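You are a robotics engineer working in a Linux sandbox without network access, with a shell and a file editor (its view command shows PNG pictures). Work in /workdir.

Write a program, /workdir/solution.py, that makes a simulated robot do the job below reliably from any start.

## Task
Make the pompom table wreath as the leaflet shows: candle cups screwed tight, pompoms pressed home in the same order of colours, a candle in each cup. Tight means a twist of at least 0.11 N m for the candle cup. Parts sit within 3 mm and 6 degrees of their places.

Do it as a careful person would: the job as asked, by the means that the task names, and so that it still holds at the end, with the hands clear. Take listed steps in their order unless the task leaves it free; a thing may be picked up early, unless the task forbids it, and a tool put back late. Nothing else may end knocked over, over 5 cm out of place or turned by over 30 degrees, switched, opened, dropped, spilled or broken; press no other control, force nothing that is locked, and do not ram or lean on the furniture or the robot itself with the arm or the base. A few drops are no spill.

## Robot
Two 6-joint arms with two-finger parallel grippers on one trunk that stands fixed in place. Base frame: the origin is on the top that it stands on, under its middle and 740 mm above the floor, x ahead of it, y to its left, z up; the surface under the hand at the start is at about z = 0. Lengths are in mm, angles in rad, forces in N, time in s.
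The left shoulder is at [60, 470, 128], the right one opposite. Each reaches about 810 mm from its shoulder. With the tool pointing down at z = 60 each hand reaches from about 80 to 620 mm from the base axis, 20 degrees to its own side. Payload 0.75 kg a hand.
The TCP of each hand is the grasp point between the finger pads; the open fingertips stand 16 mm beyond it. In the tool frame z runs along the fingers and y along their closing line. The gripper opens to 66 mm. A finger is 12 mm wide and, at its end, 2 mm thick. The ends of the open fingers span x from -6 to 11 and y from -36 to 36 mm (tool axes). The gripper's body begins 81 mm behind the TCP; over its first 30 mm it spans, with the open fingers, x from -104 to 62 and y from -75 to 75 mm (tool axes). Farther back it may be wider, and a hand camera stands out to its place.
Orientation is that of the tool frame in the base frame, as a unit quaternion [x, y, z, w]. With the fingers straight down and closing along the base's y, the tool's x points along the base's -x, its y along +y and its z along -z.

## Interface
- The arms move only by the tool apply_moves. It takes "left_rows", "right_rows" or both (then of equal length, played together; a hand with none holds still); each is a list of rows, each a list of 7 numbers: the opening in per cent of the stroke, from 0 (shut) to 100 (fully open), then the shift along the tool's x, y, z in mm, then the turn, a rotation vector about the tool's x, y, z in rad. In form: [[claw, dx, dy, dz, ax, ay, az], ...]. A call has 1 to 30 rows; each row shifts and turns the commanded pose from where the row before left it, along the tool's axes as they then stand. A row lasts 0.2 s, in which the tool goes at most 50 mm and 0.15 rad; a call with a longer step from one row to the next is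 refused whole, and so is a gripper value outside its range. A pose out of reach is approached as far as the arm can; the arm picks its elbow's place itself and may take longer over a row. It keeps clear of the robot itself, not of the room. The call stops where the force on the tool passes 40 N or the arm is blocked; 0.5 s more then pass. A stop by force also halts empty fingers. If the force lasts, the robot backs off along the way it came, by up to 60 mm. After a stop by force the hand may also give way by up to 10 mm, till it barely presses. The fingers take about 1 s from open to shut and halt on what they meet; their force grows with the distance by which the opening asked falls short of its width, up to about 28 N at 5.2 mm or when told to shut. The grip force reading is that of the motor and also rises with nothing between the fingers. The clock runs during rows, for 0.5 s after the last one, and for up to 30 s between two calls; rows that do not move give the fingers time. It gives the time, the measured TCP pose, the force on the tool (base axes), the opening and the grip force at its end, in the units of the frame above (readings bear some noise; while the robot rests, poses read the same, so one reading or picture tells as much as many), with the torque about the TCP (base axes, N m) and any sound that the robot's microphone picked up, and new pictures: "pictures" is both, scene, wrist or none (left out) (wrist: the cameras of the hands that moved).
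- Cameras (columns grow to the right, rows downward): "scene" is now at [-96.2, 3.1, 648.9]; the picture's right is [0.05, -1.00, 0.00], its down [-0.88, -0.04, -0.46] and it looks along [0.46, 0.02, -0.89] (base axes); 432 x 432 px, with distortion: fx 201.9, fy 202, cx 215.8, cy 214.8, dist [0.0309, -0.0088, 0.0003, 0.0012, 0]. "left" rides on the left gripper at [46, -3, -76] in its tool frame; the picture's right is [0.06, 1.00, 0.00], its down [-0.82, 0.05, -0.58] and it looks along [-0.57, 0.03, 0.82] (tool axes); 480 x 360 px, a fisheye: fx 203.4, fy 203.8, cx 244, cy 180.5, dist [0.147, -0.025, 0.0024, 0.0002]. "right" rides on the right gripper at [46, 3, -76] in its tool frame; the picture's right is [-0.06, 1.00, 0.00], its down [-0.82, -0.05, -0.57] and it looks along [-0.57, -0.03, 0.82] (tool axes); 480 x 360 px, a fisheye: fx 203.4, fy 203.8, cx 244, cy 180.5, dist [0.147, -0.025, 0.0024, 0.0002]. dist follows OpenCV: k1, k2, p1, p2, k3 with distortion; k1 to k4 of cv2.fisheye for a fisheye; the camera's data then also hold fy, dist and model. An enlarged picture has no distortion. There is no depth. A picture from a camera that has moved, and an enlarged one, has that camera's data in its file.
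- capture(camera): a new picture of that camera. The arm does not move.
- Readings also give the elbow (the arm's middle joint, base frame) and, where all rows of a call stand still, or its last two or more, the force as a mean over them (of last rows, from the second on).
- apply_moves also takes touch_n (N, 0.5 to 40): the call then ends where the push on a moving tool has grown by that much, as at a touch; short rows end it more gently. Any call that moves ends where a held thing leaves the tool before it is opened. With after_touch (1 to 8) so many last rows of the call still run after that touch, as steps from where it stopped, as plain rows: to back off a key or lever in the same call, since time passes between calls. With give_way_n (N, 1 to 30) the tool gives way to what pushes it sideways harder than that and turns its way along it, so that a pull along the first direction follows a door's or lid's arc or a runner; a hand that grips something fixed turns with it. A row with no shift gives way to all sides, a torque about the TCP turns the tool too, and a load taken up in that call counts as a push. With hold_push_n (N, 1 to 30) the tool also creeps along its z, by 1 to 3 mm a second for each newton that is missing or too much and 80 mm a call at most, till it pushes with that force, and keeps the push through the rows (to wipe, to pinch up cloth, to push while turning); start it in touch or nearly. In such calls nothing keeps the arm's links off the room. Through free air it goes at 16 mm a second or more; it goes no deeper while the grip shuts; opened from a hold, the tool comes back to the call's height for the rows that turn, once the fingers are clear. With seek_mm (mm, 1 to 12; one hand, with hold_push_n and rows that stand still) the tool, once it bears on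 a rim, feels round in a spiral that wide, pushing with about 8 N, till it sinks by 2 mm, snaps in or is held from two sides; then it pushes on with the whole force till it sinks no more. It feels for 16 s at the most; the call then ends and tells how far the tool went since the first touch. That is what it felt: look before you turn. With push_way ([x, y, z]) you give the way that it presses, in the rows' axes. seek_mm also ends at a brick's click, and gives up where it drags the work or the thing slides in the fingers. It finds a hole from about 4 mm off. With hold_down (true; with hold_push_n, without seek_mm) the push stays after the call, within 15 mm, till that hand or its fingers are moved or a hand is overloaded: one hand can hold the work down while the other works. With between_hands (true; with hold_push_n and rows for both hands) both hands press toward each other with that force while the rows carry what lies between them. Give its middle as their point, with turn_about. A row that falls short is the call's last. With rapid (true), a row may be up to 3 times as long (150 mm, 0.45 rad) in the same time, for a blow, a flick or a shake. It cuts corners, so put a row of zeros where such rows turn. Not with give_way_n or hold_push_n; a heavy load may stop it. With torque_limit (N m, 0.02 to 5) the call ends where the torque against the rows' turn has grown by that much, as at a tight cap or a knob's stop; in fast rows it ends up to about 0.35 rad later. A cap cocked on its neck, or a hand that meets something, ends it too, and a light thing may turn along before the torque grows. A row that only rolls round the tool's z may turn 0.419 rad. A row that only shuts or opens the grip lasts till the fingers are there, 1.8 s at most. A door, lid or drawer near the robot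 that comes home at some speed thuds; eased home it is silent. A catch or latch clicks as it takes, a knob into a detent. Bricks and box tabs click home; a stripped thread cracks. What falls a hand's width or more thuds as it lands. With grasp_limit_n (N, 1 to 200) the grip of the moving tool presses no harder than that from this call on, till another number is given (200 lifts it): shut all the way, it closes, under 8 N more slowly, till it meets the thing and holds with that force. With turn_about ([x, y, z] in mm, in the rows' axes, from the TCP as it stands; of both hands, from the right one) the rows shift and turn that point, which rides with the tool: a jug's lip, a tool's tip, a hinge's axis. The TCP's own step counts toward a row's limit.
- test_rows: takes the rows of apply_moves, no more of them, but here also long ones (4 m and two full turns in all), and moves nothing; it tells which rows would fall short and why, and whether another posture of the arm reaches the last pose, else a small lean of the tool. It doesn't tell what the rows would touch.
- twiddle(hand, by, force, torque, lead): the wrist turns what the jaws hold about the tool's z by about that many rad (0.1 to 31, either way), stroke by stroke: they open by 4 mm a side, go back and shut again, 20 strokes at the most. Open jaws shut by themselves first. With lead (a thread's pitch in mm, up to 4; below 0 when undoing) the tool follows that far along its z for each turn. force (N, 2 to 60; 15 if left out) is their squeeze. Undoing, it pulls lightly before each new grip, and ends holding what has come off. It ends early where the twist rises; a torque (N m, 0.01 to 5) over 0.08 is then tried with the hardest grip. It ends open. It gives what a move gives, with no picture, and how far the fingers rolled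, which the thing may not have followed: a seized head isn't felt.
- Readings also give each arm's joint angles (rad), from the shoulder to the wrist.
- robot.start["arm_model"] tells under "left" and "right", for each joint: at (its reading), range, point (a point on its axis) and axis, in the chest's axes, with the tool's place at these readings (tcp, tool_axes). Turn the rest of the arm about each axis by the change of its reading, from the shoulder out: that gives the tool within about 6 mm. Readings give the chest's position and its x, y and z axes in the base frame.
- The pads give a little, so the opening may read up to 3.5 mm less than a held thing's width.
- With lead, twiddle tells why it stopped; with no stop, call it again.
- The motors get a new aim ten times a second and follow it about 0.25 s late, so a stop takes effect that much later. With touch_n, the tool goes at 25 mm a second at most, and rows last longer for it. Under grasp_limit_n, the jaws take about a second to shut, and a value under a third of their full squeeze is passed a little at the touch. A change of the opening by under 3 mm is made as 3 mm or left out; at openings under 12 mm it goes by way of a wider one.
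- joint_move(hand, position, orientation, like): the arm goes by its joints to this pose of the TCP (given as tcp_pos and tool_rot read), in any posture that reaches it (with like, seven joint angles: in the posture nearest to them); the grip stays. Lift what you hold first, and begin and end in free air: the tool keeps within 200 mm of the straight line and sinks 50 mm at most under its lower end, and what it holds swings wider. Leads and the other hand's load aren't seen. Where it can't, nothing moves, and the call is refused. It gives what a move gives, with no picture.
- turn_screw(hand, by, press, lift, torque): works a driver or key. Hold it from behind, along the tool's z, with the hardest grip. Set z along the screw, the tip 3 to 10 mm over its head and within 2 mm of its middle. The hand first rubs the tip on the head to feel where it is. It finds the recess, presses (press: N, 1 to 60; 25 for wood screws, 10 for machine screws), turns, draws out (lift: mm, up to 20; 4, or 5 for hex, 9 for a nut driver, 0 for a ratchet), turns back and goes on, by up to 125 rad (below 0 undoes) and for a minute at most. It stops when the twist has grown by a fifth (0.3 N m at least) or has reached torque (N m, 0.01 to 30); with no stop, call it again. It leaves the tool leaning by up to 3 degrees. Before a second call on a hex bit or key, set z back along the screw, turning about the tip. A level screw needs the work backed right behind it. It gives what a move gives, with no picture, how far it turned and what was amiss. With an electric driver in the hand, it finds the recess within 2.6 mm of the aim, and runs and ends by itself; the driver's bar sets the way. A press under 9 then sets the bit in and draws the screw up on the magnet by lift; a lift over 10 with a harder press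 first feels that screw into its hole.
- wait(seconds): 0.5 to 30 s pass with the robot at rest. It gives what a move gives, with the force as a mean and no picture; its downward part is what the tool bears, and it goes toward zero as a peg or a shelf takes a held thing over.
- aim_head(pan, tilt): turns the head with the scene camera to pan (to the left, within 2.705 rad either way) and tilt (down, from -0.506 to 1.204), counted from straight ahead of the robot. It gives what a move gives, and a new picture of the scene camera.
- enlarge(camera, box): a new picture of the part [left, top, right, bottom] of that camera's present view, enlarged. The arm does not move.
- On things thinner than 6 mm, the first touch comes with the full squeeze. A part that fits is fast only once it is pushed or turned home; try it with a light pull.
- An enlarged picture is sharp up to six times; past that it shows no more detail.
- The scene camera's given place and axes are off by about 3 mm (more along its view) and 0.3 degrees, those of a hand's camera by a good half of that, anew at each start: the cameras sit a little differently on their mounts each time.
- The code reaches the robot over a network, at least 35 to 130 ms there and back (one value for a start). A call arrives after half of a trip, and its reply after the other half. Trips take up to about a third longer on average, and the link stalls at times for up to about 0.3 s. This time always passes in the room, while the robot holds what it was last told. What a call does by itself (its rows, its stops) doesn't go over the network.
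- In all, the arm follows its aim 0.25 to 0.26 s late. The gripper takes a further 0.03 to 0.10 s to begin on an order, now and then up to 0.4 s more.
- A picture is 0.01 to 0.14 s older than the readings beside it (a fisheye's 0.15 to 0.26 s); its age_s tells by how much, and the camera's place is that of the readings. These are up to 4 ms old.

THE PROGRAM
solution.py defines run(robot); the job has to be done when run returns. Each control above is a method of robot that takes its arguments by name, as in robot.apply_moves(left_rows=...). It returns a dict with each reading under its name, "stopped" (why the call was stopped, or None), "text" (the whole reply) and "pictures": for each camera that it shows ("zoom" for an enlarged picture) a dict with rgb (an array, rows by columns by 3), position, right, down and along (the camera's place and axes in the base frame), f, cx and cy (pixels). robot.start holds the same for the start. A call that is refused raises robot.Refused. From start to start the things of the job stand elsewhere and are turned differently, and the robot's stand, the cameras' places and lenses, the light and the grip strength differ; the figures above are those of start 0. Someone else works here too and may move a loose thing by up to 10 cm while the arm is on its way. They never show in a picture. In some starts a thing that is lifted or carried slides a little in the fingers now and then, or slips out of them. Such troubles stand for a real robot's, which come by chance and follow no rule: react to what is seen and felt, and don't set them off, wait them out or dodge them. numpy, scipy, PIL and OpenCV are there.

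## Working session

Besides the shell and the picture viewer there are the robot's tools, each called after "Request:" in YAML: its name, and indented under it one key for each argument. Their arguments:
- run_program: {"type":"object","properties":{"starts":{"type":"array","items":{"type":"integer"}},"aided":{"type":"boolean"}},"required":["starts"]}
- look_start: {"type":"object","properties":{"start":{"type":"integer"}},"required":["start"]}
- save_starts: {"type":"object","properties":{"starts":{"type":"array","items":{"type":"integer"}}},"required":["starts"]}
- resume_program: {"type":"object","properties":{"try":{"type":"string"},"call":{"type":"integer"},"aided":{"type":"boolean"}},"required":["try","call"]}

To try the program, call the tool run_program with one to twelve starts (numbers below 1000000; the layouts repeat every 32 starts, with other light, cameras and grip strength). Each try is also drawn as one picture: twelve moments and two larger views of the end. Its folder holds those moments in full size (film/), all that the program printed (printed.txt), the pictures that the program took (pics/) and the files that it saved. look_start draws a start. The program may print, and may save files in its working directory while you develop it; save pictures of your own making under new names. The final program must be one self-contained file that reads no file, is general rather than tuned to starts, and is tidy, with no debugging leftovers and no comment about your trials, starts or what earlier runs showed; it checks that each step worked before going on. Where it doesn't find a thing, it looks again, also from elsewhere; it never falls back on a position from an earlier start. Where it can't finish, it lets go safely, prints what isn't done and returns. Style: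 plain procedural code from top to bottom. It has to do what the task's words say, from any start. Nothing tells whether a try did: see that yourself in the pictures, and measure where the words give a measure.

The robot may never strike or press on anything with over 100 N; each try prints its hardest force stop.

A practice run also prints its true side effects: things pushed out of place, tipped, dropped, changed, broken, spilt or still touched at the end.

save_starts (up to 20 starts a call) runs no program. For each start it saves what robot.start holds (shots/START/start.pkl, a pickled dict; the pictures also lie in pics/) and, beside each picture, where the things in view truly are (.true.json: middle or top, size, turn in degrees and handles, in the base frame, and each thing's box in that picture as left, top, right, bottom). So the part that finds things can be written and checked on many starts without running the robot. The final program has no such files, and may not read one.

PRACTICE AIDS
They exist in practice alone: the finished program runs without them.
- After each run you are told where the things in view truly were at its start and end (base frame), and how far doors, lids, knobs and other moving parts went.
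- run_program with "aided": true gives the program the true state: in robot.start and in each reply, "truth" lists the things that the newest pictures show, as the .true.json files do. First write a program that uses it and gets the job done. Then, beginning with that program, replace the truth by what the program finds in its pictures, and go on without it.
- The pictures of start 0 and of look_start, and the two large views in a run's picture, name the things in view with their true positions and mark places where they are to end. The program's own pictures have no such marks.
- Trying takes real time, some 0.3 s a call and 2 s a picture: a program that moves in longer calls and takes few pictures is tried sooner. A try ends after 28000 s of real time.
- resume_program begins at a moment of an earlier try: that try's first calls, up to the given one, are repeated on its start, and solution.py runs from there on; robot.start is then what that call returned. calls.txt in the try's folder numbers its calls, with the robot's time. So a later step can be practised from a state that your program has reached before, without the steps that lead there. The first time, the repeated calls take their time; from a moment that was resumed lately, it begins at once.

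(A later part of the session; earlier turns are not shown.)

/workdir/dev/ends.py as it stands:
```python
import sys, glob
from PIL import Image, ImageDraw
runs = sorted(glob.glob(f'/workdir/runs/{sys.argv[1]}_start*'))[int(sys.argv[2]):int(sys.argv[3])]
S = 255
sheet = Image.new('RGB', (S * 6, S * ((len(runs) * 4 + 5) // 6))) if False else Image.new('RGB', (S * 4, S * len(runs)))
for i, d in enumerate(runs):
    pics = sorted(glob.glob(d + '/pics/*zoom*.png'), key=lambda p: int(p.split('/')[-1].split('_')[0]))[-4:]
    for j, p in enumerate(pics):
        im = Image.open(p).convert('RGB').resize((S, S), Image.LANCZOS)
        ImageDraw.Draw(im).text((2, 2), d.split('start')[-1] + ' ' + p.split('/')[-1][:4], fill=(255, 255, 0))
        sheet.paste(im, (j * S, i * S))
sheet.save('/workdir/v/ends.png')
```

View /workdir/v/sheet.png

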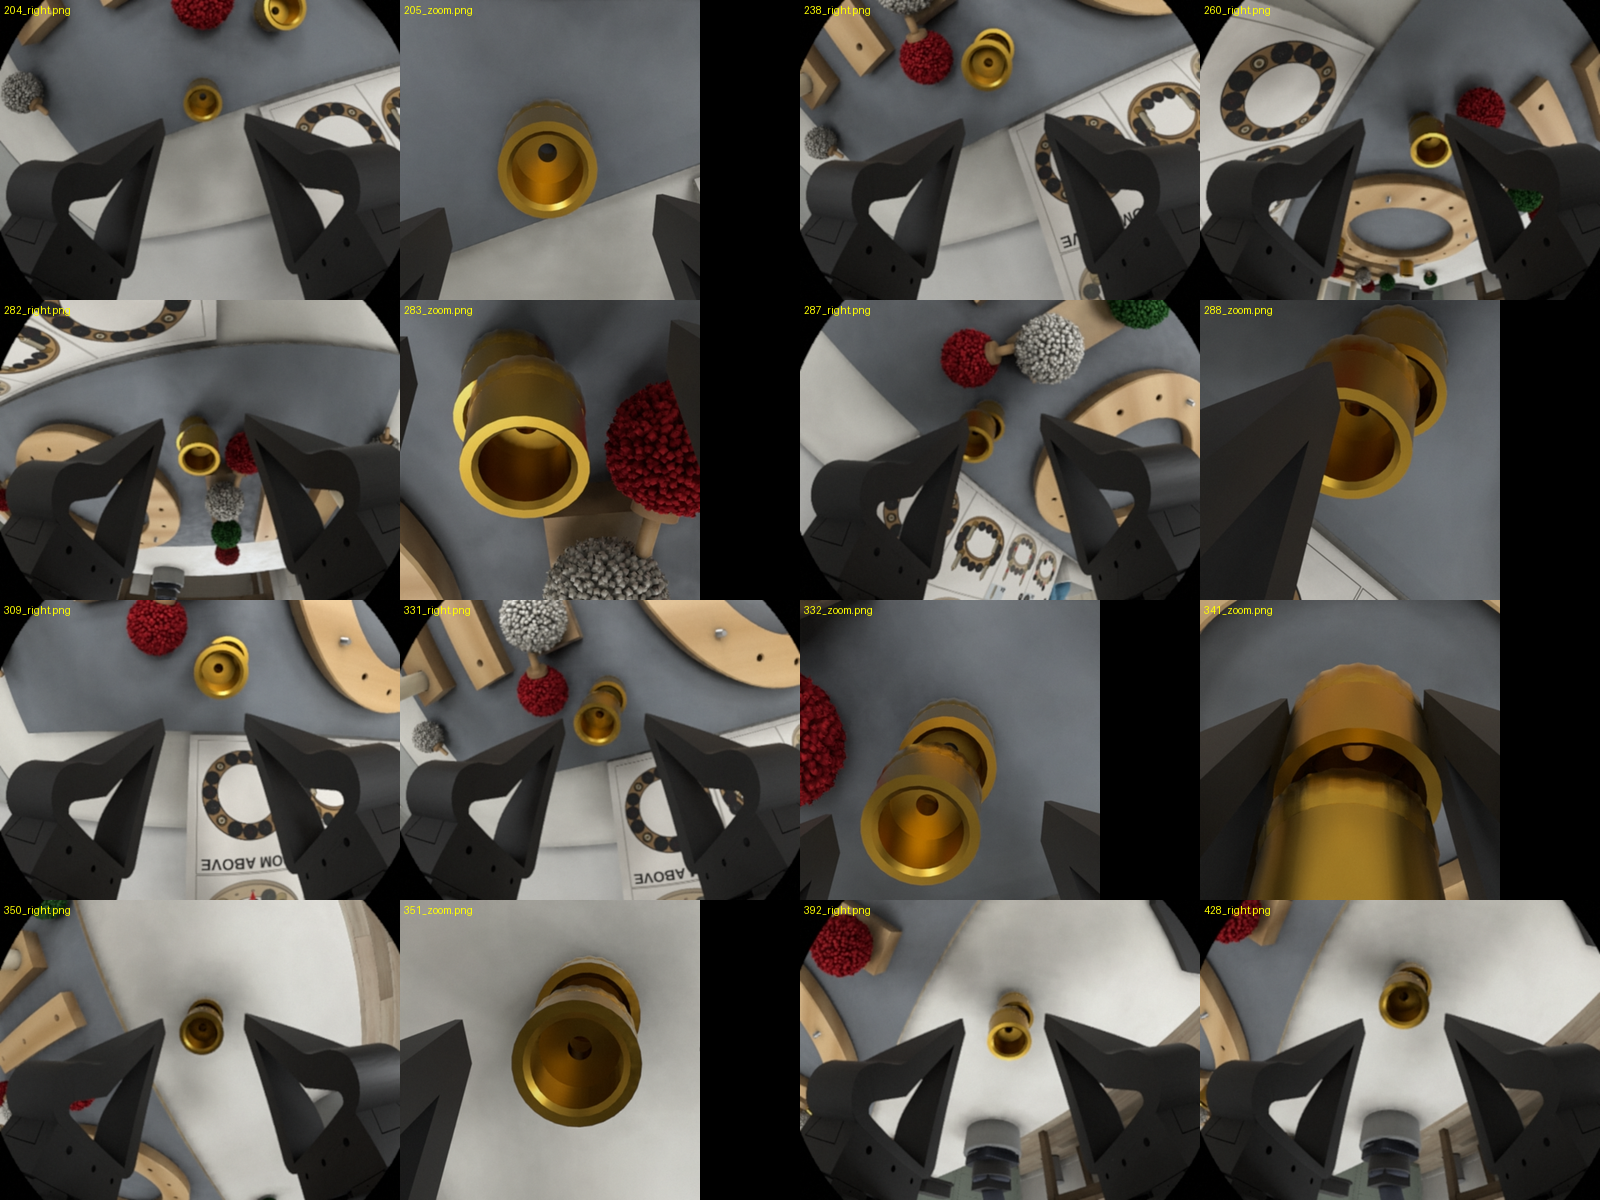

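```bash
cd /workdir && cat src/d_see.py
```

```text
# ---------------------------------------------------------------------------------------------------------------------
# Seeing the parts. A thing has a kind, a centre and an axis that points to its foot or peg. A shape is a radius and
# the stretch that it takes up along that axis; a ball takes up none.

COLOURS = ("green", "red", "silver")
BALL = 21.3
PEG_END = 37.5
SHAPES = {"cup": (15.4, -15.5, 15.0), "rim": (15.3, -15.5, -15.0), "candle": (11.0, -50.0, 50.0),
          "peg": (3.0, 22.0, PEG_END), "green": (21.5, 0.0, 0.0), "red": (21.9, 0.0, 0.0), "silver": (22.2, 0.0, 0.0)}
# From close by, a hand's camera sees the tufts too, and the glow at a candle's edge.
CLOSE_SHAPES = dict(SHAPES, green=(22.05, 0.0, 0.0), red=(22.1, 0.0, 0.0), silver=(22.55, 0.0, 0.0),
                    candle=(11.18, -50.0, 50.0))
CANDLE_SEAT = RING_TOP + 11
FINGER = np.array([[-74, -38, 33, 44], [-55, -31, 31, 29], [-40, -27, 27, 25], [-20, -19, 19, 15], [0, -7, 12, 7],
                   [16, -3, 8, 2]], float)  # z, lowest and highest x, thickness


def spread_directions(count):
    z, angles = np.linspace(-1, 1, count), 2.399963 * np.arange(count)
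    return np.c_[np.sqrt(1 - z * z) * np.cos(angles), np.sqrt(1 - z * z) * np.sin(angles), z]


DIRECTIONS = spread_directions(2400)


def make_thing(kind, centre, axis=-UP, votes=0.0):
    """Votes are the evidence so far for the way that it points."""
    return SimpleNamespace(kind=kind, centre=np.array(centre, float), axis=np.array(axis, float), votes=votes,
                           clarity=0.0)


def seat_of(world, kind, place):
    """The part as it sits at its place on the ring."""
    height = {"cup": 15.5, "candle": CANDLE_SEAT - RING_TOP + 50}.get(kind, BALL + 1)
    return make_thing(kind, on_ring(world.ring, PLACES[place]) + height * UP)


def mouth_of(world, kind, place):
    """Where the end of a part first meets its stud, hole or cup."""
    return on_ring(world.ring, PLACES[place]) + {"cup": 10, "candle": 31}.get(kind, 0) * UP


def all_things(world):
    return world.things + [seat_of(world, kind, place) for kind, place in world.placed]


def ramp(x, low, high):
    return np.clip((x - low) / (high - low), 0, 1)


def finger_section(z):
    return [np.interp(z, FINGER[:, 0], FINGER[:, k]) for k in (1, 2, 3)]


def in_sight(view, points):
    """Whether points are in the picture and clear of the fingers of the hand that took it."""
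    pixels = project(view, points)
    seen = in_picture(view, pixels) & (unit(points - view["eye"]) @ view["frame"][:, 2] > 0.52)
    if "covered" in view:
        seen &= sample(view["covered"], pixels) == 0
    if "tool" in view:
        frame, tcp, width = view["tool"]
        eye, ray = (view["eye"] - tcp) @ frame, (points - view["eye"]) @ frame
        depth = np.linspace(-60, 17, 15)
        along = eye + ray[..., None, :] * ((depth - eye[2]) / np.maximum(ray[..., None, 2], 1e-3))[..., None]
        low, high, thick = finger_section(depth)
        out = np.abs(along[..., 1]) - width / 2
        seen &= ~((out > -2) & (out < thick + 2) & (along[..., 0] > low - 2) & (along[..., 0] < high + 2)
                  & (depth < eye[2] + ray[..., None, 2])).any(-1)
    return seen


def log_colours(view, near):
    per_mm = view["f"] / norm(near - view["eye"])
    return np.log(cv2.GaussianBlur(view["rgb"].astype(np.float32), (0, 0), max(0.6, 0.2 * per_mm)) + 10)


def colour_map(view, kind, near):
    """How much each pixel looks like this kind of part, from 0 to 1; near gives the picture's scale."""
    logs = log_colours(view, near)
    light, redder, bluer = logs[..., 1], logs[..., 0] - logs[..., 1], logs[..., 2] - logs[..., 1]
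    warmth = redder - bluer
    if kind == "red":
        return ramp(redder, 0.3, 0.6) * ramp(bluer, -0.55, -0.35)
    if kind == "green":
        return ramp(-redder, 0.1, 0.3) * ramp(-bluer, 0.05, 0.2)
    if kind == "cup":
        return ramp(-bluer, 0.42, 0.68) * ramp(redder, -0.05, 0.08)
    if kind == "dull brass":
        return ramp(-bluer, 0.1, 0.3) * ramp(redder, -0.05, 0.08) * ramp(light, 4.9, 4.6)
    if kind == "rim":
        return ramp(-bluer - 1.5 * redder, 0.1, 0.5) * ramp(redder, -0.05, 0.08)
    if kind == "peg":
        return ramp(warmth, 0.17, 0.42) * ramp(redder, 0.55, 0.4) * ramp(redder, 0.0, 0.08) * ramp(-bluer, 0.75, 0.6)
    if kind == "candle":
        plain = warmth[(np.abs(warmth) < 0.3) & (light > 4.4)]
        white = np.percentile(plain, 75) if plain.size > 1000 else 0.1
        return ramp(warmth - min(white, 0.18), 0.0, 0.05) * ramp(warmth, 0.42, 0.32) * ramp(light, 4.7, 4.95)
    per_mm = view["f"] / norm(near - view["eye"])
    shrink = min(1.0, 2.0 / per_mm)
    small = cv2.resize(view["rgb"][..., 1], None, fx=shrink, fy=shrink, interpolation=cv2.INTER_AREA)
    smooth = cv2.medianBlur(small, 5 if per_mm < 1.2 else 7).astype(np.float32)
    speckle = np.abs(cv2.GaussianBlur(small.astype(np.float32), (0, 0), 0.5) - smooth) / (smooth + 40)
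    speckle = cv2.GaussianBlur(np.minimum(speckle, 0.06), (0, 0), 1.2)
    floor = np.percentile(speckle, 40)
    speckle = cv2.resize(ramp(speckle, floor + 0.006, floor + 0.02), light.shape[::-1], interpolation=cv2.INTER_LINEAR)
    return speckle * ramp(np.abs(redder) + np.abs(bluer), 0.4, 0.27) * ramp(light, 3.8, 4.1)


def circle_points(centre, axis, radius, count):
    """Points round an axis; centre, axis and radius may be stacked."""
    first = unit(np.cross(axis, [0.31, 0.59, 0.75]))[..., None, :]
    second = np.cross(np.asarray(axis)[..., None, :], first)
    angles = np.arange(count)[:, None] * 2 * np.pi / count
    return np.asarray(centre)[..., None, :] + radius * (np.cos(angles) * first + np.sin(angles) * second)


def outline(view, shape, centre, axis, count=80):
    """Points of a shape that lie on its outline in a view, evenly spread."""
    radius, low, high = shape
    if low == high:
        sight, part = centre - view["eye"], min(radius / norm(centre - view["eye"]), 0.9)
        return circle_points(centre - sight * part ** 2, unit(sight), radius * np.sqrt(1 - part ** 2), count)
    cloud = circle_points(centre + np.outer([low, high], axis), axis, radius, 48).reshape(-1, 3)
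    hull = cloud[cv2.convexHull(project(view, cloud).astype(np.float32), returnPoints=False)[:, 0]]
    hull = np.r_[hull, hull[:1]]
    along = np.r_[0, np.cumsum(norm(np.diff(project(view, hull), axis=0)))]
    marks = np.linspace(0, along[-1], count, endpoint=False)
    return np.stack([np.interp(marks, along, hull[:, k]) for k in range(3)], -1)


def hidden_by_ball(view, centre, points, margin):
    ray = unit(points - view["eye"])
    return norm(np.cross(centre - view["eye"], ray)) < BALL + margin


def wax_map(view, centre, axis):
    """How much each pixel has the tint of a candle that is about here, rather than that of what is beside it."""
    logs = log_colours(view, centre)
    tints, body = logs[..., ::2] - logs[..., 1:2], centre + np.outer(np.arange(-20, 41, 5), axis)
    other = norm(tints - np.median(sample(tints, project(view, body)), 0))
    side = 18 * unit(np.cross(axis, centre - view["eye"]))
    contrast = np.clip(np.median(sample(other, project(view, np.r_[body[6:] + side, body[6:] - side]))), 0.06, 0.17)
    return ramp(other, 0.9 * contrast, 0.2 * contrast)


def edge_layers(view, kind, centre, axis):
    """The shapes of a kind of part, each with an image that steps down at its outline."""
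    if kind == "candle":
        return [(kind, wax_map(view, centre, axis))]
    image = colour_map(view, kind, centre)
    if kind != "cup":
        return [(kind, image)]
    layers = [(kind, 0.4 * image + 0.6 * np.maximum(image, colour_map(view, "dull brass", centre)))]
    return layers + [("rim", colour_map(view, "rim", centre))] * bool(unit(centre - view["eye"]) @ axis > 0.5)


def find_edges(view, name, image, centre, axis, reach, floor):
    """A shape's outline points, their normals, the gaps to the edges seen, their strengths and which are in view."""
    points = outline(view, (CLOSE_SHAPES if "tool" in view else SHAPES)[name], centre, axis)
    sight = unit(points - view["eye"])
    normals = unit(np.cross(np.roll(points, -1, 0) - np.roll(points, 1, 0), sight))
    normals *= np.sign((normals * (points - points.mean(0))).sum())
    offsets = np.arange(-reach - 1.5, reach + 1.51, 0.125)
    strips = points + np.cross(normals, sight) * np.array([-0.7, 0, 0.7])[:, None, None]
    total = np.cumsum(sample(image, project(view, strips[:, :, None] + normals[:, None] * offsets[:, None])).mean(0), 1)
    steps, offsets = (2 * total[:, 12:-12] - total[:, :-24] - total[:, 24:]) / 12, offsets[12:-12] + 0.0625
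    best = (steps * np.exp(-0.25 * (offsets / reach) ** 2)).argmax(1)
    usable = in_sight(view, points + normals * np.maximum(offsets[best] + 1.5, 0)[:, None]) & (points[:, 2] > floor)
    if name == "peg":
        usable &= ~hidden_by_ball(view, centre, points, 2.0)
    return points, normals, offsets[best], ramp(steps[np.arange(len(best)), best], 0.15, 0.45) * usable, usable


def fit_outline(view, layers, centre, axis, shift, swing, floor=-99.0, reaches=(7, 4, 2.5, 1.5, 1.5)):
    """Fit a part's outline to the edges in a view. The rows of shift and swing are the ways in which it may be off.

    Gives the centre, the axis and the share of the outline that lies on an edge."""
    ways = block_diag(np.reshape(shift, (-1, 3)), np.reshape(swing, (-1, 3)))
    amounts, share = np.zeros(len(ways)), 0.0
    here, facing = centre, axis
    for reach in reaches:
        edges = [find_edges(view, name, image, here, facing, reach, floor) for name, image in layers]
        points, normals, gaps, strength, usable = [np.concatenate(part) for part in zip(*edges)]
        slopes = np.c_[normals, np.cross(points - here, normals)] @ ways.T
        change = np.zeros(len(ways))
        for scale in (2 * reach, reach, reach * 0.7):
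            weight = strength / (1 + ((gaps - slopes @ change) / scale) ** 2) ** 2
            change = np.linalg.solve(slopes.T * weight @ slopes + np.eye(len(ways)), slopes.T * weight @ gaps - amounts)
        amounts = amounts + change
        fewest = 12 if layers[0][0] == "peg" else 30
        share = (strength * (np.abs(gaps - slopes @ change) < 1.5)).sum() / max(usable.sum(), fewest)
        moved = amounts @ ways
        here, facing = centre + moved[:3], turn(moved[3:]) @ axis
    return here, facing, share


def match_shape(view, image, shape, centres, axes):
    """For many poses at once, how well the shape covers a patch of the colour map and leaves its surroundings free."""
    radius, low, high = shape
    sight = unit(centres - view["eye"])
    across = circle_points(np.zeros(3), sight, 1.0, 20)
    axes = np.broadcast_to(axes, centres.shape)[:, None]
    middle = centres[:, None] + axes * (low + high) / 2
    if low == high:
        reach = radius * across
    else:
        along = (across * axes).sum(-1, keepdims=True)
        reach = radius * unit(across - along * axes) * np.tanh(4 * np.sqrt(1.001 - along ** 2))
        reach = reach + axes * (high - low) / 2 * np.tanh(2.5 * along)
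    rim = middle + reach
    inside = np.concatenate([rim - 0.25 * radius * across, middle + 0.4 * reach], 1)
    means = []
    for points in (inside, rim + (2 + 0.1 * radius) * across):
        seen = in_sight(view, points)
        values = sample(image, project(view, points)) * seen
        means.append(values.sum(1) / np.maximum(seen.sum(1), 0.5 * seen.shape[1]))
    return means[0] - 0.8 * means[1]


def ground_under(world, points, radius=0.0):
    """Height at which a ball of this radius has its centre when it rests on the board at these places."""
    local = to_board(world, points)[..., :2]
    gaps = [(norm(np.maximum(np.abs(local - middle) - half, 0)), top) for middle, half, top in BLOCKS]
    gaps.append((np.maximum(np.abs(norm(points[..., :2] - world.ring[:2]) - RING_RADIUS) - 27, 0), RING_TOP))
    heights = [np.where(gap <= radius, top + np.sqrt(np.maximum(radius ** 2 - gap ** 2, 0)), radius)
               for gap, top in gaps]
    return np.max(heights, 0)


def on_table(world, points):
    """Whether a part can lie here: on the table, and neither in the tub, on the leaflet nor on an arm's base."""
    x, y = np.moveaxis(to_board(world, points)[..., :2], -1, 0)
    bases = np.minimum(*[norm(points[..., :2] - shoulder_of(hand)[:2]) for hand in SIDE])
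    return ((np.abs(y) < 600) & (x < 390) & (points[..., 0] > -80) & ((x < 195) | (y < -220) | (y > 500))
            & (bases > 105) & (norm(points[..., :2]) > 60))


def band_sign(view, centre, axis):
    """Evidence that a lying cup's foot, which has a slightly wider band, is where the axis says."""
    name, image = edge_layers(view, "cup", centre, axis)[0]
    points, normals, gaps, strength, _ = find_edges(view, name, image, centre, axis, 2.0, -99)
    along, flanks = (points - centre) @ axis, normals @ np.cross(axis, centre - view["eye"])
    sides = strength * (np.abs(normals @ axis) < 0.3) * (np.abs(np.abs(along) - 9) < 3.5)
    weights = np.array([sides * (flank * flanks > 0) * (way * along > 0) for flank in (1, -1) for way in (1, -1)])
    if weights.sum(1).min() < 1 or abs(axis[2]) > 0.5 or view["f"] < 2.5 * norm(centre - view["eye"]):
        return 0.0
    return np.clip(weights @ gaps / weights.sum(1) @ [1, -1, 1, -1], -1.2, 1.2)


def mouth_sign(view, centre, axis):
    """Evidence that a cup's foot is where the axis says: above 0 if so, below 0 if it is the other way round."""
    facing = unit(view["eye"] - centre) @ -axis
    end = centre - 15.5 * np.sign(facing) * axis
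    light = np.log(view["rgb"][..., 1].astype(np.float32) + 10)
    rim, inside = [sample(light, project(view, circle_points(end, axis, radius, 24))) for radius in (13.6, 9.0)]
    return np.clip(np.median(rim - inside) / 0.15 - 1, -1, 1) * np.sign(facing) * ramp(abs(facing), 0.2, 0.5)


def settle_ball(world, view, centre):
    """Move a ball along its line of sight to where it rests on something and still has about the size seen."""
    ray = unit(centre - view["eye"])
    distance = norm(centre - view["eye"])
    slides = np.arange(-45.0, 45.0, 0.5)
    places = centre + slides[:, None] * ray
    spread = 1 + 0.025 * distance
    seats = np.r_[on_board(world, RACK_HOLES) + BALL * UP, on_ring(world.ring, RING_HOLES) + (BALL + 1) * UP]
    resting = np.minimum(np.abs(places[:, 2] - ground_under(world, places, BALL)) + 1.5,
                         norm(places[:, None] - seats).min(1) / 2)
    return places[((slides / spread) ** 2 + (resting / 1.5) ** 2).argmin()]


def flame_sign(view, centre, axis):
    """Evidence that a candle's foot is where the axis says."""
    ends = centre + np.array([[-63, -60, -57], [63, 60, 57]])[..., None] * axis
    flames = np.where(in_sight(view, ends), sample(colour_map(view, "peg", centre), project(view, ends)), 0.4).mean(1)
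    return flames[0] - flames[1]


def peg_votes(view, centre, axes):
    """For each of these directions, the evidence that a ball's peg points that way."""
    logs, wood = log_colours(view, centre), colour_map(view, "peg", centre)
    sight = unit(centre - view["eye"])
    side = unit(np.cross(axes, sight))[:, None]
    ahead = np.cross(sight, side)
    stations = centre + np.array([25.0, 28.0, 31.0, 33.5, 36.0])[:, None] * axes[:, None]
    tips = centre + PEG_END * axes[:, None] + ahead * 2.5 * np.abs(axes @ sight)[:, None, None]
    inner = np.concatenate([stations + 1.5 * side, stations - 1.5 * side, tips - 1.3 * ahead], 1)
    outer = np.concatenate([stations + 4.8 * side, stations - 4.8 * side, tips + 1.8 * ahead], 1)
    inner_pixels = project(view, inner)
    contrast = norm(sample(logs, inner_pixels) - sample(logs, project(view, outer)))
    evidence = sample(wood, inner_pixels) * ramp(contrast, 0.06, 0.3)
    behind = hidden_by_ball(view, centre, inner, 1.0) & ((inner - centre) @ sight > 0)
    evidence = (evidence - 0.4) * (in_sight(view, outer) & ~behind)
    return 2 * np.minimum(evidence[:, :5], evidence[:, 5:10]).sum(1) + 4 * evidence[:, 10]


def vote_on_axis(world, view, thing):
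    """Add what a view tells about the way a resting thing points."""
    if thing.kind in COLOURS:
        thing.votes = 0.6 * thing.votes + peg_votes(view, thing.centre, DIRECTIONS)
        tips = thing.centre + PEG_END * DIRECTIONS
        buried = np.clip(ground_under(world, tips) - tips[:, 2], 0, 6)
        odds = thing.votes - 0.7 * buried - ramp(DIRECTIONS[:, 2], 0.1, 0.7)
        if norm(all_holes(world, world.ring) + (BALL + 1.5) * UP - thing.centre).min() < 5:
            odds[0] = thing.votes[0] + 8
        elif thing.centre[2] > BOARD_TOP + PEG_END - 2:
            odds[0] += 4
        thing.axis = DIRECTIONS[odds.argmax()]
    else:
        signs = (mouth_sign, band_sign) if thing.kind == "cup" else (flame_sign,)
        thing.votes = 0.6 * thing.votes + sum(sign(view, thing.centre, thing.axis) for sign in signs)
        if thing.votes < -1.2 * abs(thing.axis[2]):
            thing.axis, thing.votes = -thing.axis, -thing.votes


def fit_thing(world, view, thing):
    """Refine a resting thing on one view; gives the thing and how much of its outline fits."""
    layers = edge_layers(view, thing.kind, thing.centre, thing.axis)
    if thing.kind in COLOURS:
        centre, _, share = fit_outline(view, layers, thing.centre, thing.axis, 12 * np.eye(3), [])
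        return make_thing(thing.kind, settle_ball(world, view, centre), thing.axis, thing.votes), share
    around = ground_under(world, circle_points(thing.centre, UP, 17, 8))
    level = thing.kind == "candle" or np.ptp(around) == 0
    shift = np.diag([8, 8, 0.1 if level else 0.8])
    swing = np.diag([0.002, 0.002, 0.3] if level else [0.04, 0.04, 0.3])
    floor = thing.centre[2] - 23.5 if thing.kind == "candle" and thing.axis[2] < -0.5 else -99
    centre, axis, share = fit_outline(view, layers, thing.centre, thing.axis, shift, swing, floor)
    return make_thing(thing.kind, centre, axis, thing.votes), share


def shows_candle(view, candle, wood):
    """Whether a standing candle's pale body is seen just above its seat; wood is a point of bare wood near it."""
    side = unit(np.cross(candle.centre - view["eye"], UP))
    body = np.array([candle.centre + up * UP + across * side for up in range(-16, 9, 4) for across in (-5, 0, 5)])
    logs = log_colours(view, candle.centre)
    here = sample(logs, project(view, body[in_sight(view, body)]))
    bare = sample(logs, project(view, circle_points(wood, UP, 12, 12)))
    bare = bare[np.argsort(bare[:, 0] - bare[:, 2])[-3]]
    warmth = (here[:, 0] - here[:, 2]) / (bare[0] - bare[2])
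    return ((warmth > 0.05) & (warmth < 0.72) & (here[:, 1] > bare[1] - 0.4)).sum() > 0.6 * len(body)


def resting_poses(world, kind, places):
    """The centres and axes with which a part may rest at these places."""
    radius, _, half = SHAPES[kind]
    flat = places * [1, 1, 0]
    if kind in COLOURS:
        return [(flat + ground_under(world, places, BALL)[:, None] * UP, -UP)]
    ground = ground_under(world, places)[:, None]
    foot = ground if kind == "cup" else np.where(ground == RING_TOP, CANDLE_SEAT, np.minimum(ground, BOARD_TOP))
    turns = np.arange(0, np.pi, np.pi / (8 if kind == "cup" else 16))
    return [(flat + (foot + half) * UP, -UP)] + [(flat + (ground + radius) * UP, np.array([np.cos(a), np.sin(a), 0]))
                                                 for a in turns]


def judge_guess(world, view, kind, score, centre, axis):
    """Fit a guessed part to a view and set its clarity, which stays 0 where there is no such part."""
    thing, share = fit_thing(world, view, make_thing(kind, centre, axis))
    if share > 0.35 and (kind != "candle" or abs(flame_sign(view, thing.centre, thing.axis)) > 0.3):
        thing.clarity = score + share
        if kind == "cup":
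            mouth = mouth_sign(view, thing.centre, thing.axis)
            thing.clarity += 0.25 + 0.4 * mouth if axis[2] else 0.1 * abs(mouth)
    return thing


def with_feet(view, image, near):
    """A pompom's colour map with the wooden feet that face the camera filled in."""
    small, large = [np.ones((int(mm * view["f"] / norm(near - view["eye"])) | 1,) * 2, np.uint8) for mm in (8, 24)]
    solid = cv2.morphologyEx(cv2.morphologyEx(image, cv2.MORPH_OPEN, small), cv2.MORPH_CLOSE, large)
    return np.maximum(image, solid * colour_map(view, "peg", near))


def find_kind(world, view, kind, places):
    image = colour_map(view, kind, places.mean(0))
    if kind in COLOURS:
        image = with_feet(view, image, places.mean(0))
    smeared = cv2.blur(image, (15, 15) if kind != "candle" else (7, 7))
    guesses, found = [], []
    for centres, axis in resting_poses(world, kind, places):
        centres = centres[sample(smeared, project(view, centres)) > (0.6 if kind in ("candle", "silver") else 0.25)]
        reach = axis * SHAPES[kind][1]
        centres = centres[on_table(world, centres + reach) & on_table(world, centres - reach)]
        if len(centres):
            scores = match_shape(view, image, SHAPES[kind], centres, axis)
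            guesses += [(score, centre, axis) for score, centre in zip(scores, centres) if score > 0.5]
    guesses.sort(key=lambda guess: -guess[0])
    while guesses:
        score, centre, axis = guesses[0]
        ray = unit(centre - view["eye"])
        others = np.array([guess[1] for guess in guesses]) - centre
        if kind == "candle":
            along = unit(axis - ray * (axis @ ray))
            others = others - along * np.clip(others @ along, -50, 50)[:, None]
        gaps = norm(np.cross(others, ray))
        rivals = [guess for guess, gap in zip(guesses, gaps) if gap < 14 and guess[2][2] != axis[2] and kind == "cup"]
        fits = [judge_guess(world, view, kind, *guess) for guess in guesses[:1] + rivals[:1]]
        found += sorted([fit for fit in fits if fit.clarity > 0], key=lambda fit: -fit.clarity)[:1]
        guesses = [guess for guess, gap in zip(guesses, gaps) if gap > 22]
    return found


def cover_up(world, view):
    """The view without the leaflet and the known candles, which would be taken for other things."""
    covered = np.zeros(view["rgb"].shape[:2], np.uint8)
    edges = [on_board(world, np.linspace(LEAFLET, np.roll(LEAFLET, -1, 0), 20, axis=1).reshape(-1, 3))]
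    edges += [outline(view, (12.5, -70, 30), thing.centre, thing.axis)
              for thing in all_things(world) if thing.kind == "candle"]
    for edge in edges:
        edge = edge[unit(edge - view["eye"]) @ view["frame"][:, 2] > 0.2]
        if len(edge) > 2:
            cv2.fillPoly(covered, [np.round(project(view, edge)).astype(np.int32)], 1)
    return dict(view, covered=covered)


def find_things(world, view, middle, half, kinds=("cup",) + COLOURS):
    """The parts that a view shows within a patch of the table."""
    places, view = plan_grid(middle, half, 4.0, 30).reshape(-1, 3), cover_up(world, view)
    return [thing for kind in kinds for thing in find_kind(world, view, kind, places)]
```

```bash
cd /workdir && cat src/a_geom.py; python dev/ends.py 032 6 12
```

```text
from types import SimpleNamespace

import cv2
import numpy as np
from scipy.linalg import block_diag
from scipy.spatial.transform import Rotation

UP = np.array([0.0, 0.0, 1.0])
SIDE = {"left": 1.0, "right": -1.0}

# The arm: link lengths and joint ranges (waist, shoulder, elbow, forearm, pitch, roll).
UPPER_ARM = np.array([60.0, 0.0, 300.0])
FOREARM = 300.0
HAND = 200.0
Q_LOW = np.array([-3.05, -1.81, 0.035, -3.05, -1.83, -3.05])
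Q_HIGH = np.array([3.05, 1.22, 3.10, 3.05, 2.19, 3.05])
STRAIGHT_ELBOW = np.arctan2(UPPER_ARM[0], UPPER_ARM[2])
LIFT = np.array([0.0, 1.0, 0.0, 0.0, 0.0, 0.0])
STROKE = 66.0


def unit(v):
    v = np.asarray(v, float)
    return v / np.maximum(np.linalg.norm(v, axis=-1, keepdims=True), 1e-12)


def norm(v):
    return np.linalg.norm(v, axis=-1)


def turn(vector):
    return Rotation.from_rotvec(vector).as_matrix()


def turn_between(a, b):
    """Rotation vector that takes the frame a to the frame b."""
    return Rotation.from_matrix(b @ np.swapaxes(a, -1, -2)).as_rotvec()


def about_y(a):
    c, s, o = np.cos(a), np.sin(a), np.zeros_like(a)
    return np.stack([c, o, s, o, o + 1, o, -s, o, c], -1).reshape(np.shape(a) + (3, 3))


def about_z(a):
    c, s, o = np.cos(a), np.sin(a), np.zeros_like(a)
    return np.stack([c, -s, o, s, c, o, o, o, o + 1], -1).reshape(np.shape(a) + (3, 3))


def shoulder_of(hand):
    return np.array([60.0, 470.0 * SIDE[hand], 128.0])


def chain(hand, q):
    """Tool frame, TCP, elbow, wrist and joint axes for joint angles of shape (..., 6)."""
    q, s = np.asarray(q, float), SIDE[hand]
    waist = about_z(-s * q[..., 0])
    upper = waist @ about_y(q[..., 1])
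    fore = upper @ about_y(q[..., 2])
    twisted = fore @ about_z(-s * q[..., 3])
    frame = twisted @ about_y(q[..., 4]) @ about_z(-s * q[..., 5])
    elbow = shoulder_of(hand) + upper @ UPPER_ARM
    wrist = elbow + FOREARM * fore[..., 2]
    axes = [-s * waist[..., 2], waist[..., 1], waist[..., 1], -s * fore[..., 2], twisted[..., 1], -s * frame[..., 2]]
    return frame, wrist + HAND * frame[..., 2], elbow, wrist, np.stack(axes, -2)


def jacobian(hand, q, point=None):
    _, tcp, elbow, wrist, axes = chain(hand, q)
    pivots = np.array([shoulder_of(hand)] * 2 + [elbow] + [wrist] * 3)
    return np.r_[np.cross(axes, (tcp if point is None else point) - pivots).T, axes.T]


def solve_joints(hand, frame, tcp):
    """Joint angles with the elbow up and the wrist bent forward; NaN where out of reach."""
    s, upper = SIDE[hand], norm(UPPER_ARM)
    w = tcp - HAND * frame[..., 2] - shoulder_of(hand)
    out, heading = np.hypot(w[..., 0], w[..., 1]), np.arctan2(w[..., 1], w[..., 0])
    cosine = (out ** 2 + w[..., 2] ** 2 - upper ** 2 - FOREARM ** 2) / (2 * upper * FOREARM)
    knee = np.arccos(np.where(np.abs(cosine) <= 1, cosine, np.nan))
    lean = np.arctan2(out, w[..., 2]) - np.arctan2(FOREARM * np.sin(knee), upper + FOREARM * np.cos(knee))
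    m = np.swapaxes(about_z(heading) @ about_y(lean + knee), -1, -2) @ frame
    return np.stack([-s * heading, lean - STRAIGHT_ELBOW, knee + STRAIGHT_ELBOW,
                     -s * np.arctan2(m[..., 1, 2], m[..., 0, 2]), np.arccos(np.clip(m[..., 2, 2], -1, 1)),
                     -s * np.arctan2(m[..., 2, 1], -m[..., 2, 0])], -1)


def weight_torque(hand, q):
    """Torque (N m) that the arm's own weight puts on each joint."""
    frame, _, elbow, wrist, axes = chain(hand, q)
    base = shoulder_of(hand)
    masses = [(0.8, (base + elbow) / 2), (0.7, (elbow + wrist) / 2), (0.9, wrist + 85 * frame[..., 2])]
    torques = []
    for joint, (pivot, first) in enumerate([(base, 0), (base, 0), (elbow, 1), (wrist, 2), (wrist, 2), (wrist, 2)]):
        lever = sum(mass * (centre - pivot) for mass, centre in masses[first:])
        torques.append(0.00981 * (np.cross(lever, -UP) * axes[..., joint, :]).sum(-1))
    return np.stack(torques, -1)


def tool_frame(heading, tilt=0.0, lean=0.0):
    """Fingers down with the camera looking toward heading, then swung forward by tilt and sideways by lean."""
    heading, tilt, lean = np.broadcast_arrays(*[np.asarray(a, float) for a in (heading, tilt, lean)])
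    sideways = about_z(np.array(-np.pi / 2)) @ about_y(lean) @ about_z(np.array(np.pi / 2))
    return about_z(heading) @ sideways @ about_y(np.pi - tilt)


# A view is a picture as the robot gives it, with the camera's true frame and place added.

def given_frame(picture):
    u, _, vt = np.linalg.svd(np.array([picture["right"], picture["down"], picture["along"]], float).T)
    return u @ vt


def project(view, points):
    c = (np.asarray(points, float) - view["eye"]) @ view["frame"]
    model, k = view.get("model"), view.get("dist")
    if model == "fisheye":
        radius = np.hypot(c[..., 0], c[..., 1]) + 1e-12
        angle = np.arctan2(radius, c[..., 2])
        a2 = np.minimum(angle * angle, 3.0)
        scale = angle * (1 + a2 * (k[0] + a2 * (k[1] + a2 * (k[2] + a2 * k[3])))) / radius
        x, y = c[..., 0] * scale, c[..., 1] * scale
    else:
        depth = np.maximum(c[..., 2], 1e-3)
        x, y = c[..., 0] / depth, c[..., 1] / depth
        if model == "radial":
            r2 = np.minimum(x * x + y * y, 3.0)
            scale = 1 + r2 * (k[0] + r2 * (k[1] + r2 * k[4]))
            x, y = (x * scale + 2 * k[2] * x * y + k[3] * (r2 + 2 * x * x),
                    y * scale + k[2] * (r2 + 2 * y * y) + 2 * k[3] * x * y)
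    return np.stack([view["f"] * x + view["cx"], view.get("fy", view["f"]) * y + view["cy"]], -1)


def rays(view, pixels):
    pixels = np.asarray(pixels, float)
    model, k = view.get("model"), view.get("dist")
    x = (pixels[..., 0] - view["cx"]) / view["f"]
    y = (pixels[..., 1] - view["cy"]) / view.get("fy", view["f"])
    if model == "fisheye":
        radius = np.hypot(x, y) + 1e-12
        angle = radius
        for _ in range(10):
            a2 = angle * angle
            angle = radius / (1 + a2 * (k[0] + a2 * (k[1] + a2 * (k[2] + a2 * k[3]))))
        local = np.stack([x / radius * np.sin(angle), y / radius * np.sin(angle), np.cos(angle)], -1)
    else:
        x0, y0 = x, y
        for _ in range(8 if model == "radial" else 0):
            r2 = x * x + y * y
            scale = 1 + r2 * (k[0] + r2 * (k[1] + r2 * k[4]))
            x, y = ((x0 - 2 * k[2] * x * y - k[3] * (r2 + 2 * x * x)) / scale,
                    (y0 - k[2] * (r2 + 2 * y * y) - 2 * k[3] * x * y) / scale)
        local = unit(np.stack([x, y, np.ones_like(x)], -1))
    return local @ view["frame"].T


def at_height(view, pixels, z):
    ray = rays(view, pixels)
    return view["eye"] + ray * ((z - view["eye"][2]) / np.minimum(ray[..., 2], -1e-6))[..., None]


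def sample(image, pixels):
    """Image values at pixel places of any shape; zero outside the image."""
    pixels = np.asarray(pixels, np.float32)
    flat = np.clip(pixels.reshape(-1, 2), -9, 9999)
    padded = np.zeros(((len(flat) // 256 + 1) * 256, 2), np.float32)
    padded[:len(flat)] = flat
    grid = padded.reshape(-1, 256, 2)
    values = cv2.remap(image, grid[..., 0], grid[..., 1], cv2.INTER_LINEAR)
    return values.reshape((-1,) + image.shape[2:])[:len(flat)].reshape(pixels.shape[:-1] + image.shape[2:])


def in_picture(view, pixels, border=2):
    rows, columns = view["rgb"].shape[:2]
    return ((pixels[..., 0] > border) & (pixels[..., 0] < columns - 1 - border)
            & (pixels[..., 1] > border) & (pixels[..., 1] < rows - 1 - border))
```

View /workdir/v/ends.png

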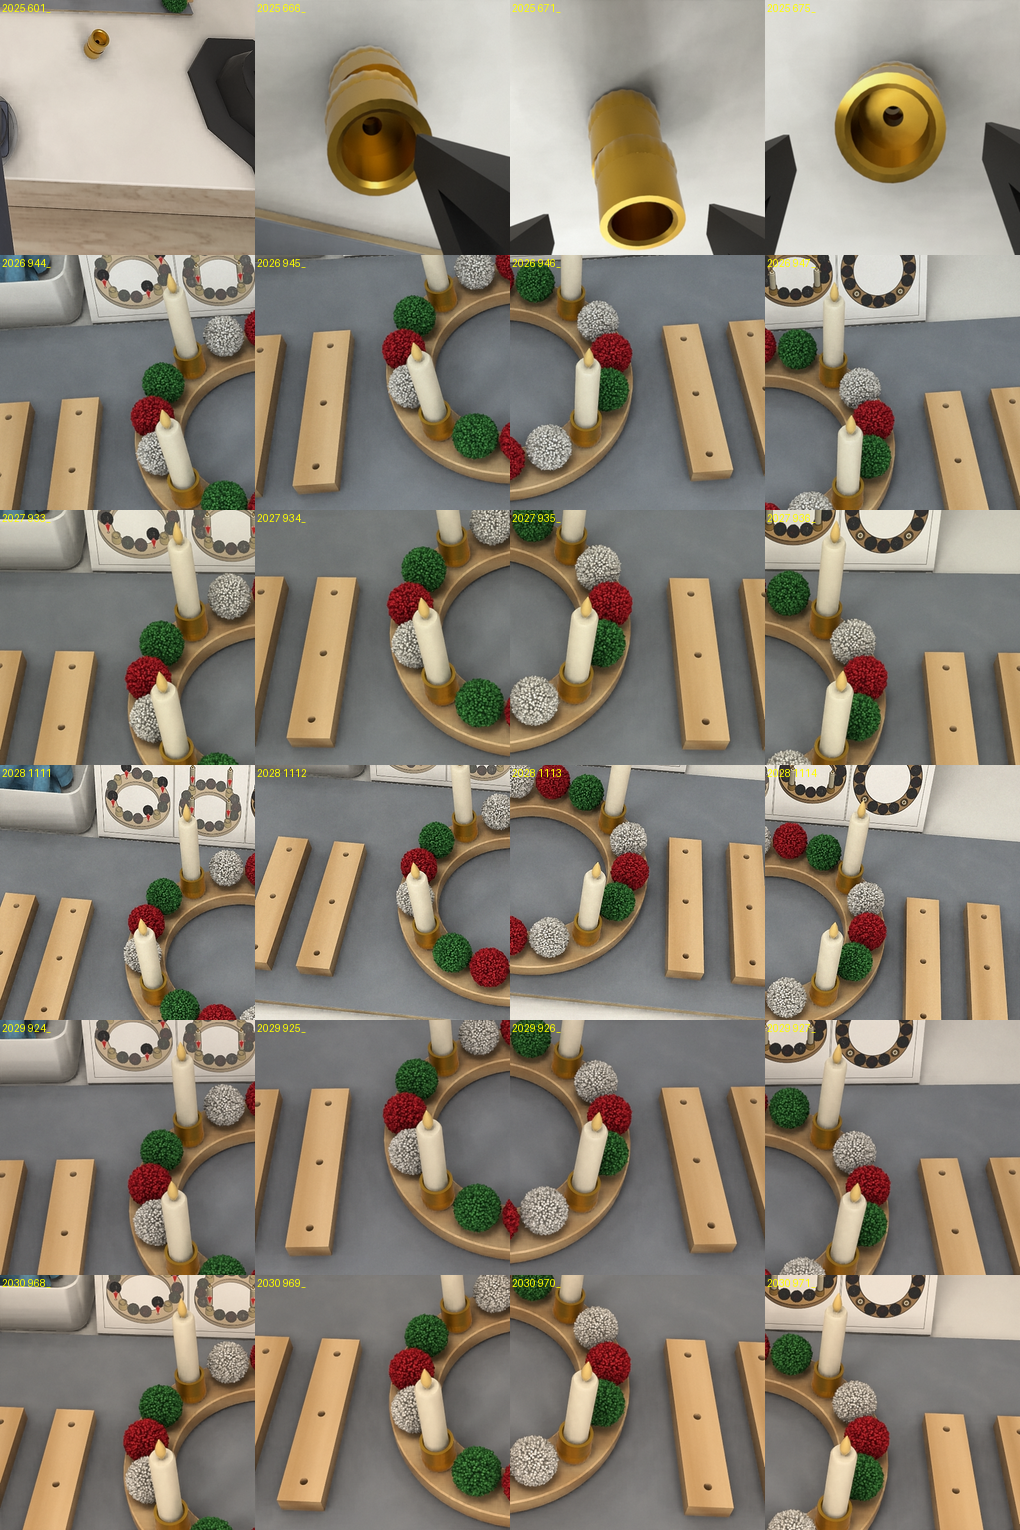

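```bash
cd /workdir && ls dev; for r in 023 024 028 032; do echo $r $(cat runs/${r}_*/printed.txt | grep -c 'left the tool'); done; cat dev/logwrap.py
```

```text
ba.pkl
ba.py
cam0.py
cand.py
common.py
cviews.py
e10.py
e2.py
e3.py
e4.py
e5.py
e6.py
e7.py
e8.py
e9.py
ed.py
ends.py
exp.py
feel.py
final_subs.py
fric.py
h6.py
h8.py
head.txt
hit.py
inhand.py
kept.py
kin0.py
land.py
layouts.py
loads.py
logwrap.py
mkfinal.py
mode_all.py
mode_base.py
mode_cups.py
mode_exp.py
mode_roll.py
mode_split.py
mode_wall.py
multi.py
pics.py
replay.py
sheet.py
show.sh
span.sh
stiff.py
surv.py
t11.py
t12.py
t13.py
t20.py
t21.py
t22.py
t23.py
times.py
txt.py
util.py
waist.py
023 0
024 3
028 3
032 3

import pickle as _pk, time as _tm, traceback as _tb
class _Log:
    def __init__(s, robot):
        s.r = robot; s.start = robot.start; s.Refused = robot.Refused; s.n = 0; s.truth = robot.start.get('truth') or []
        s.f = open('log.pkl', 'wb'); s.t0 = _tm.time(); s._put('start', {}, robot.start)
    def _put(s, name, kw, r):
        d = {k: v for k, v in r.items() if k != 'pictures'}
        d['pictures'] = {c: {a: b for a, b in p.items() if a != 'rgb'} for c, p in r.get('pictures', {}).items()}
        _pk.dump((s.n, name, kw, d, _tm.time() - s.t0), s.f); s.f.flush()
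    def __getattr__(s, name):
        def call(**kw):
            if _tm.time() - s.t0 > DEV_CAP: raise TimeoutError('cap')
            try:
                r = getattr(s.r, name)(**kw)
            except s.Refused as e:
                s.n += 1; s._put(name, kw, {'refused': str(e)}); raise
            s.n += 1; s._put(name, kw, r)
            if r.get('truth'): s.truth = r['truth']
            return r
        return call
_txt = None
def dbg(*a):
    global _txt
    if _txt is None: _txt = open('dbg.txt', 'w')
    import numpy as _np
    a = [_np.round(x, 2).tolist() if isinstance(x, _np.ndarray) else round(float(x), 3) if isinstance(x, (float, _np.floating)) else x for x in a]
    print(f'[{_L.n}]', *a, file=_txt, flush=True)
_kf = None
def keep(tag, *items):
    global _kf
    if _kf is None: _kf = open('keep.pkl', 'wb')
    out = []
    for x in items:
        if isinstance(x, dict): x = {k: v for k, v in x.items() if k not in ('rgb', 'covered')}
        elif hasattr(x, 'arms'): x = dict(origin=x.origin, yaw=x.yaw, ring=x.ring, things=x.things, placed=list(x.placed))
        out.append(x)
    _pk.dump((_L.n, tag, out), _kf); _kf.flush()
def describe(world, t):
    c = to_board(world, t.centre); T = np.degrees(np.arccos(np.clip(-t.axis[2], -1, 1)))
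    return f"{t.kind[:3]}({c[0]:.1f},{c[1]:.1f},{c[2]:.1f}" + (f" T{T:.0f}/{np.degrees(np.arctan2(t.axis[1], t.axis[0])):.0f}" if T > 1 else "") + f" c{t.clarity:.1f})"
def true_near(world, p):
    if not _L.start.get('truth'): return ''
    cy = max(t['centre'][1] for t in _L.start['truth'] if 'battery' in t['name']) - 365
    c = to_board(world, p)
    ts = [(np.array(t['centre']) - [384, cy, 0], t) for t in _L.truth]
    q, t = min(ts, key=lambda x: norm(x[0] - c))
    return f"TRUE({q[0]:.0f},{q[1]:.0f},{q[2]:.0f} T{t['tilt']}/{t['yaw']+90:.0f})" if norm(q - c) < 30 else ''
def dev_steps(world):
    global _W, STEPS_TODO
    _W = world
    import os
    key = tuple(round(x) for x in _L.start['right_tcp_pos'] + _L.start['left_tcp_pos'])
    todo = DEV_TODO(_L.start['pictures']['scene']['f'], key)
    if todo:
        global parts_left
        parts_left = lambda world: [(k, p) for k, p in todo if (k, p) not in world.done]
    return os.getcwd(), key, todo
def dev_give_up(world, part):
    dbg("GIVE UP", part); world.done.add(part); return True
_run = run
def run(robot):
    global _L
    _L = _Log(robot)
    try:
        _run(_L)
    except Exception:
        dbg(_tb.format_exc()); print(_tb.format_exc()[-40:])
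    dbg('real time', _tm.time() - _L.t0, len(_W.placed))
    print(len(_W.placed))
```

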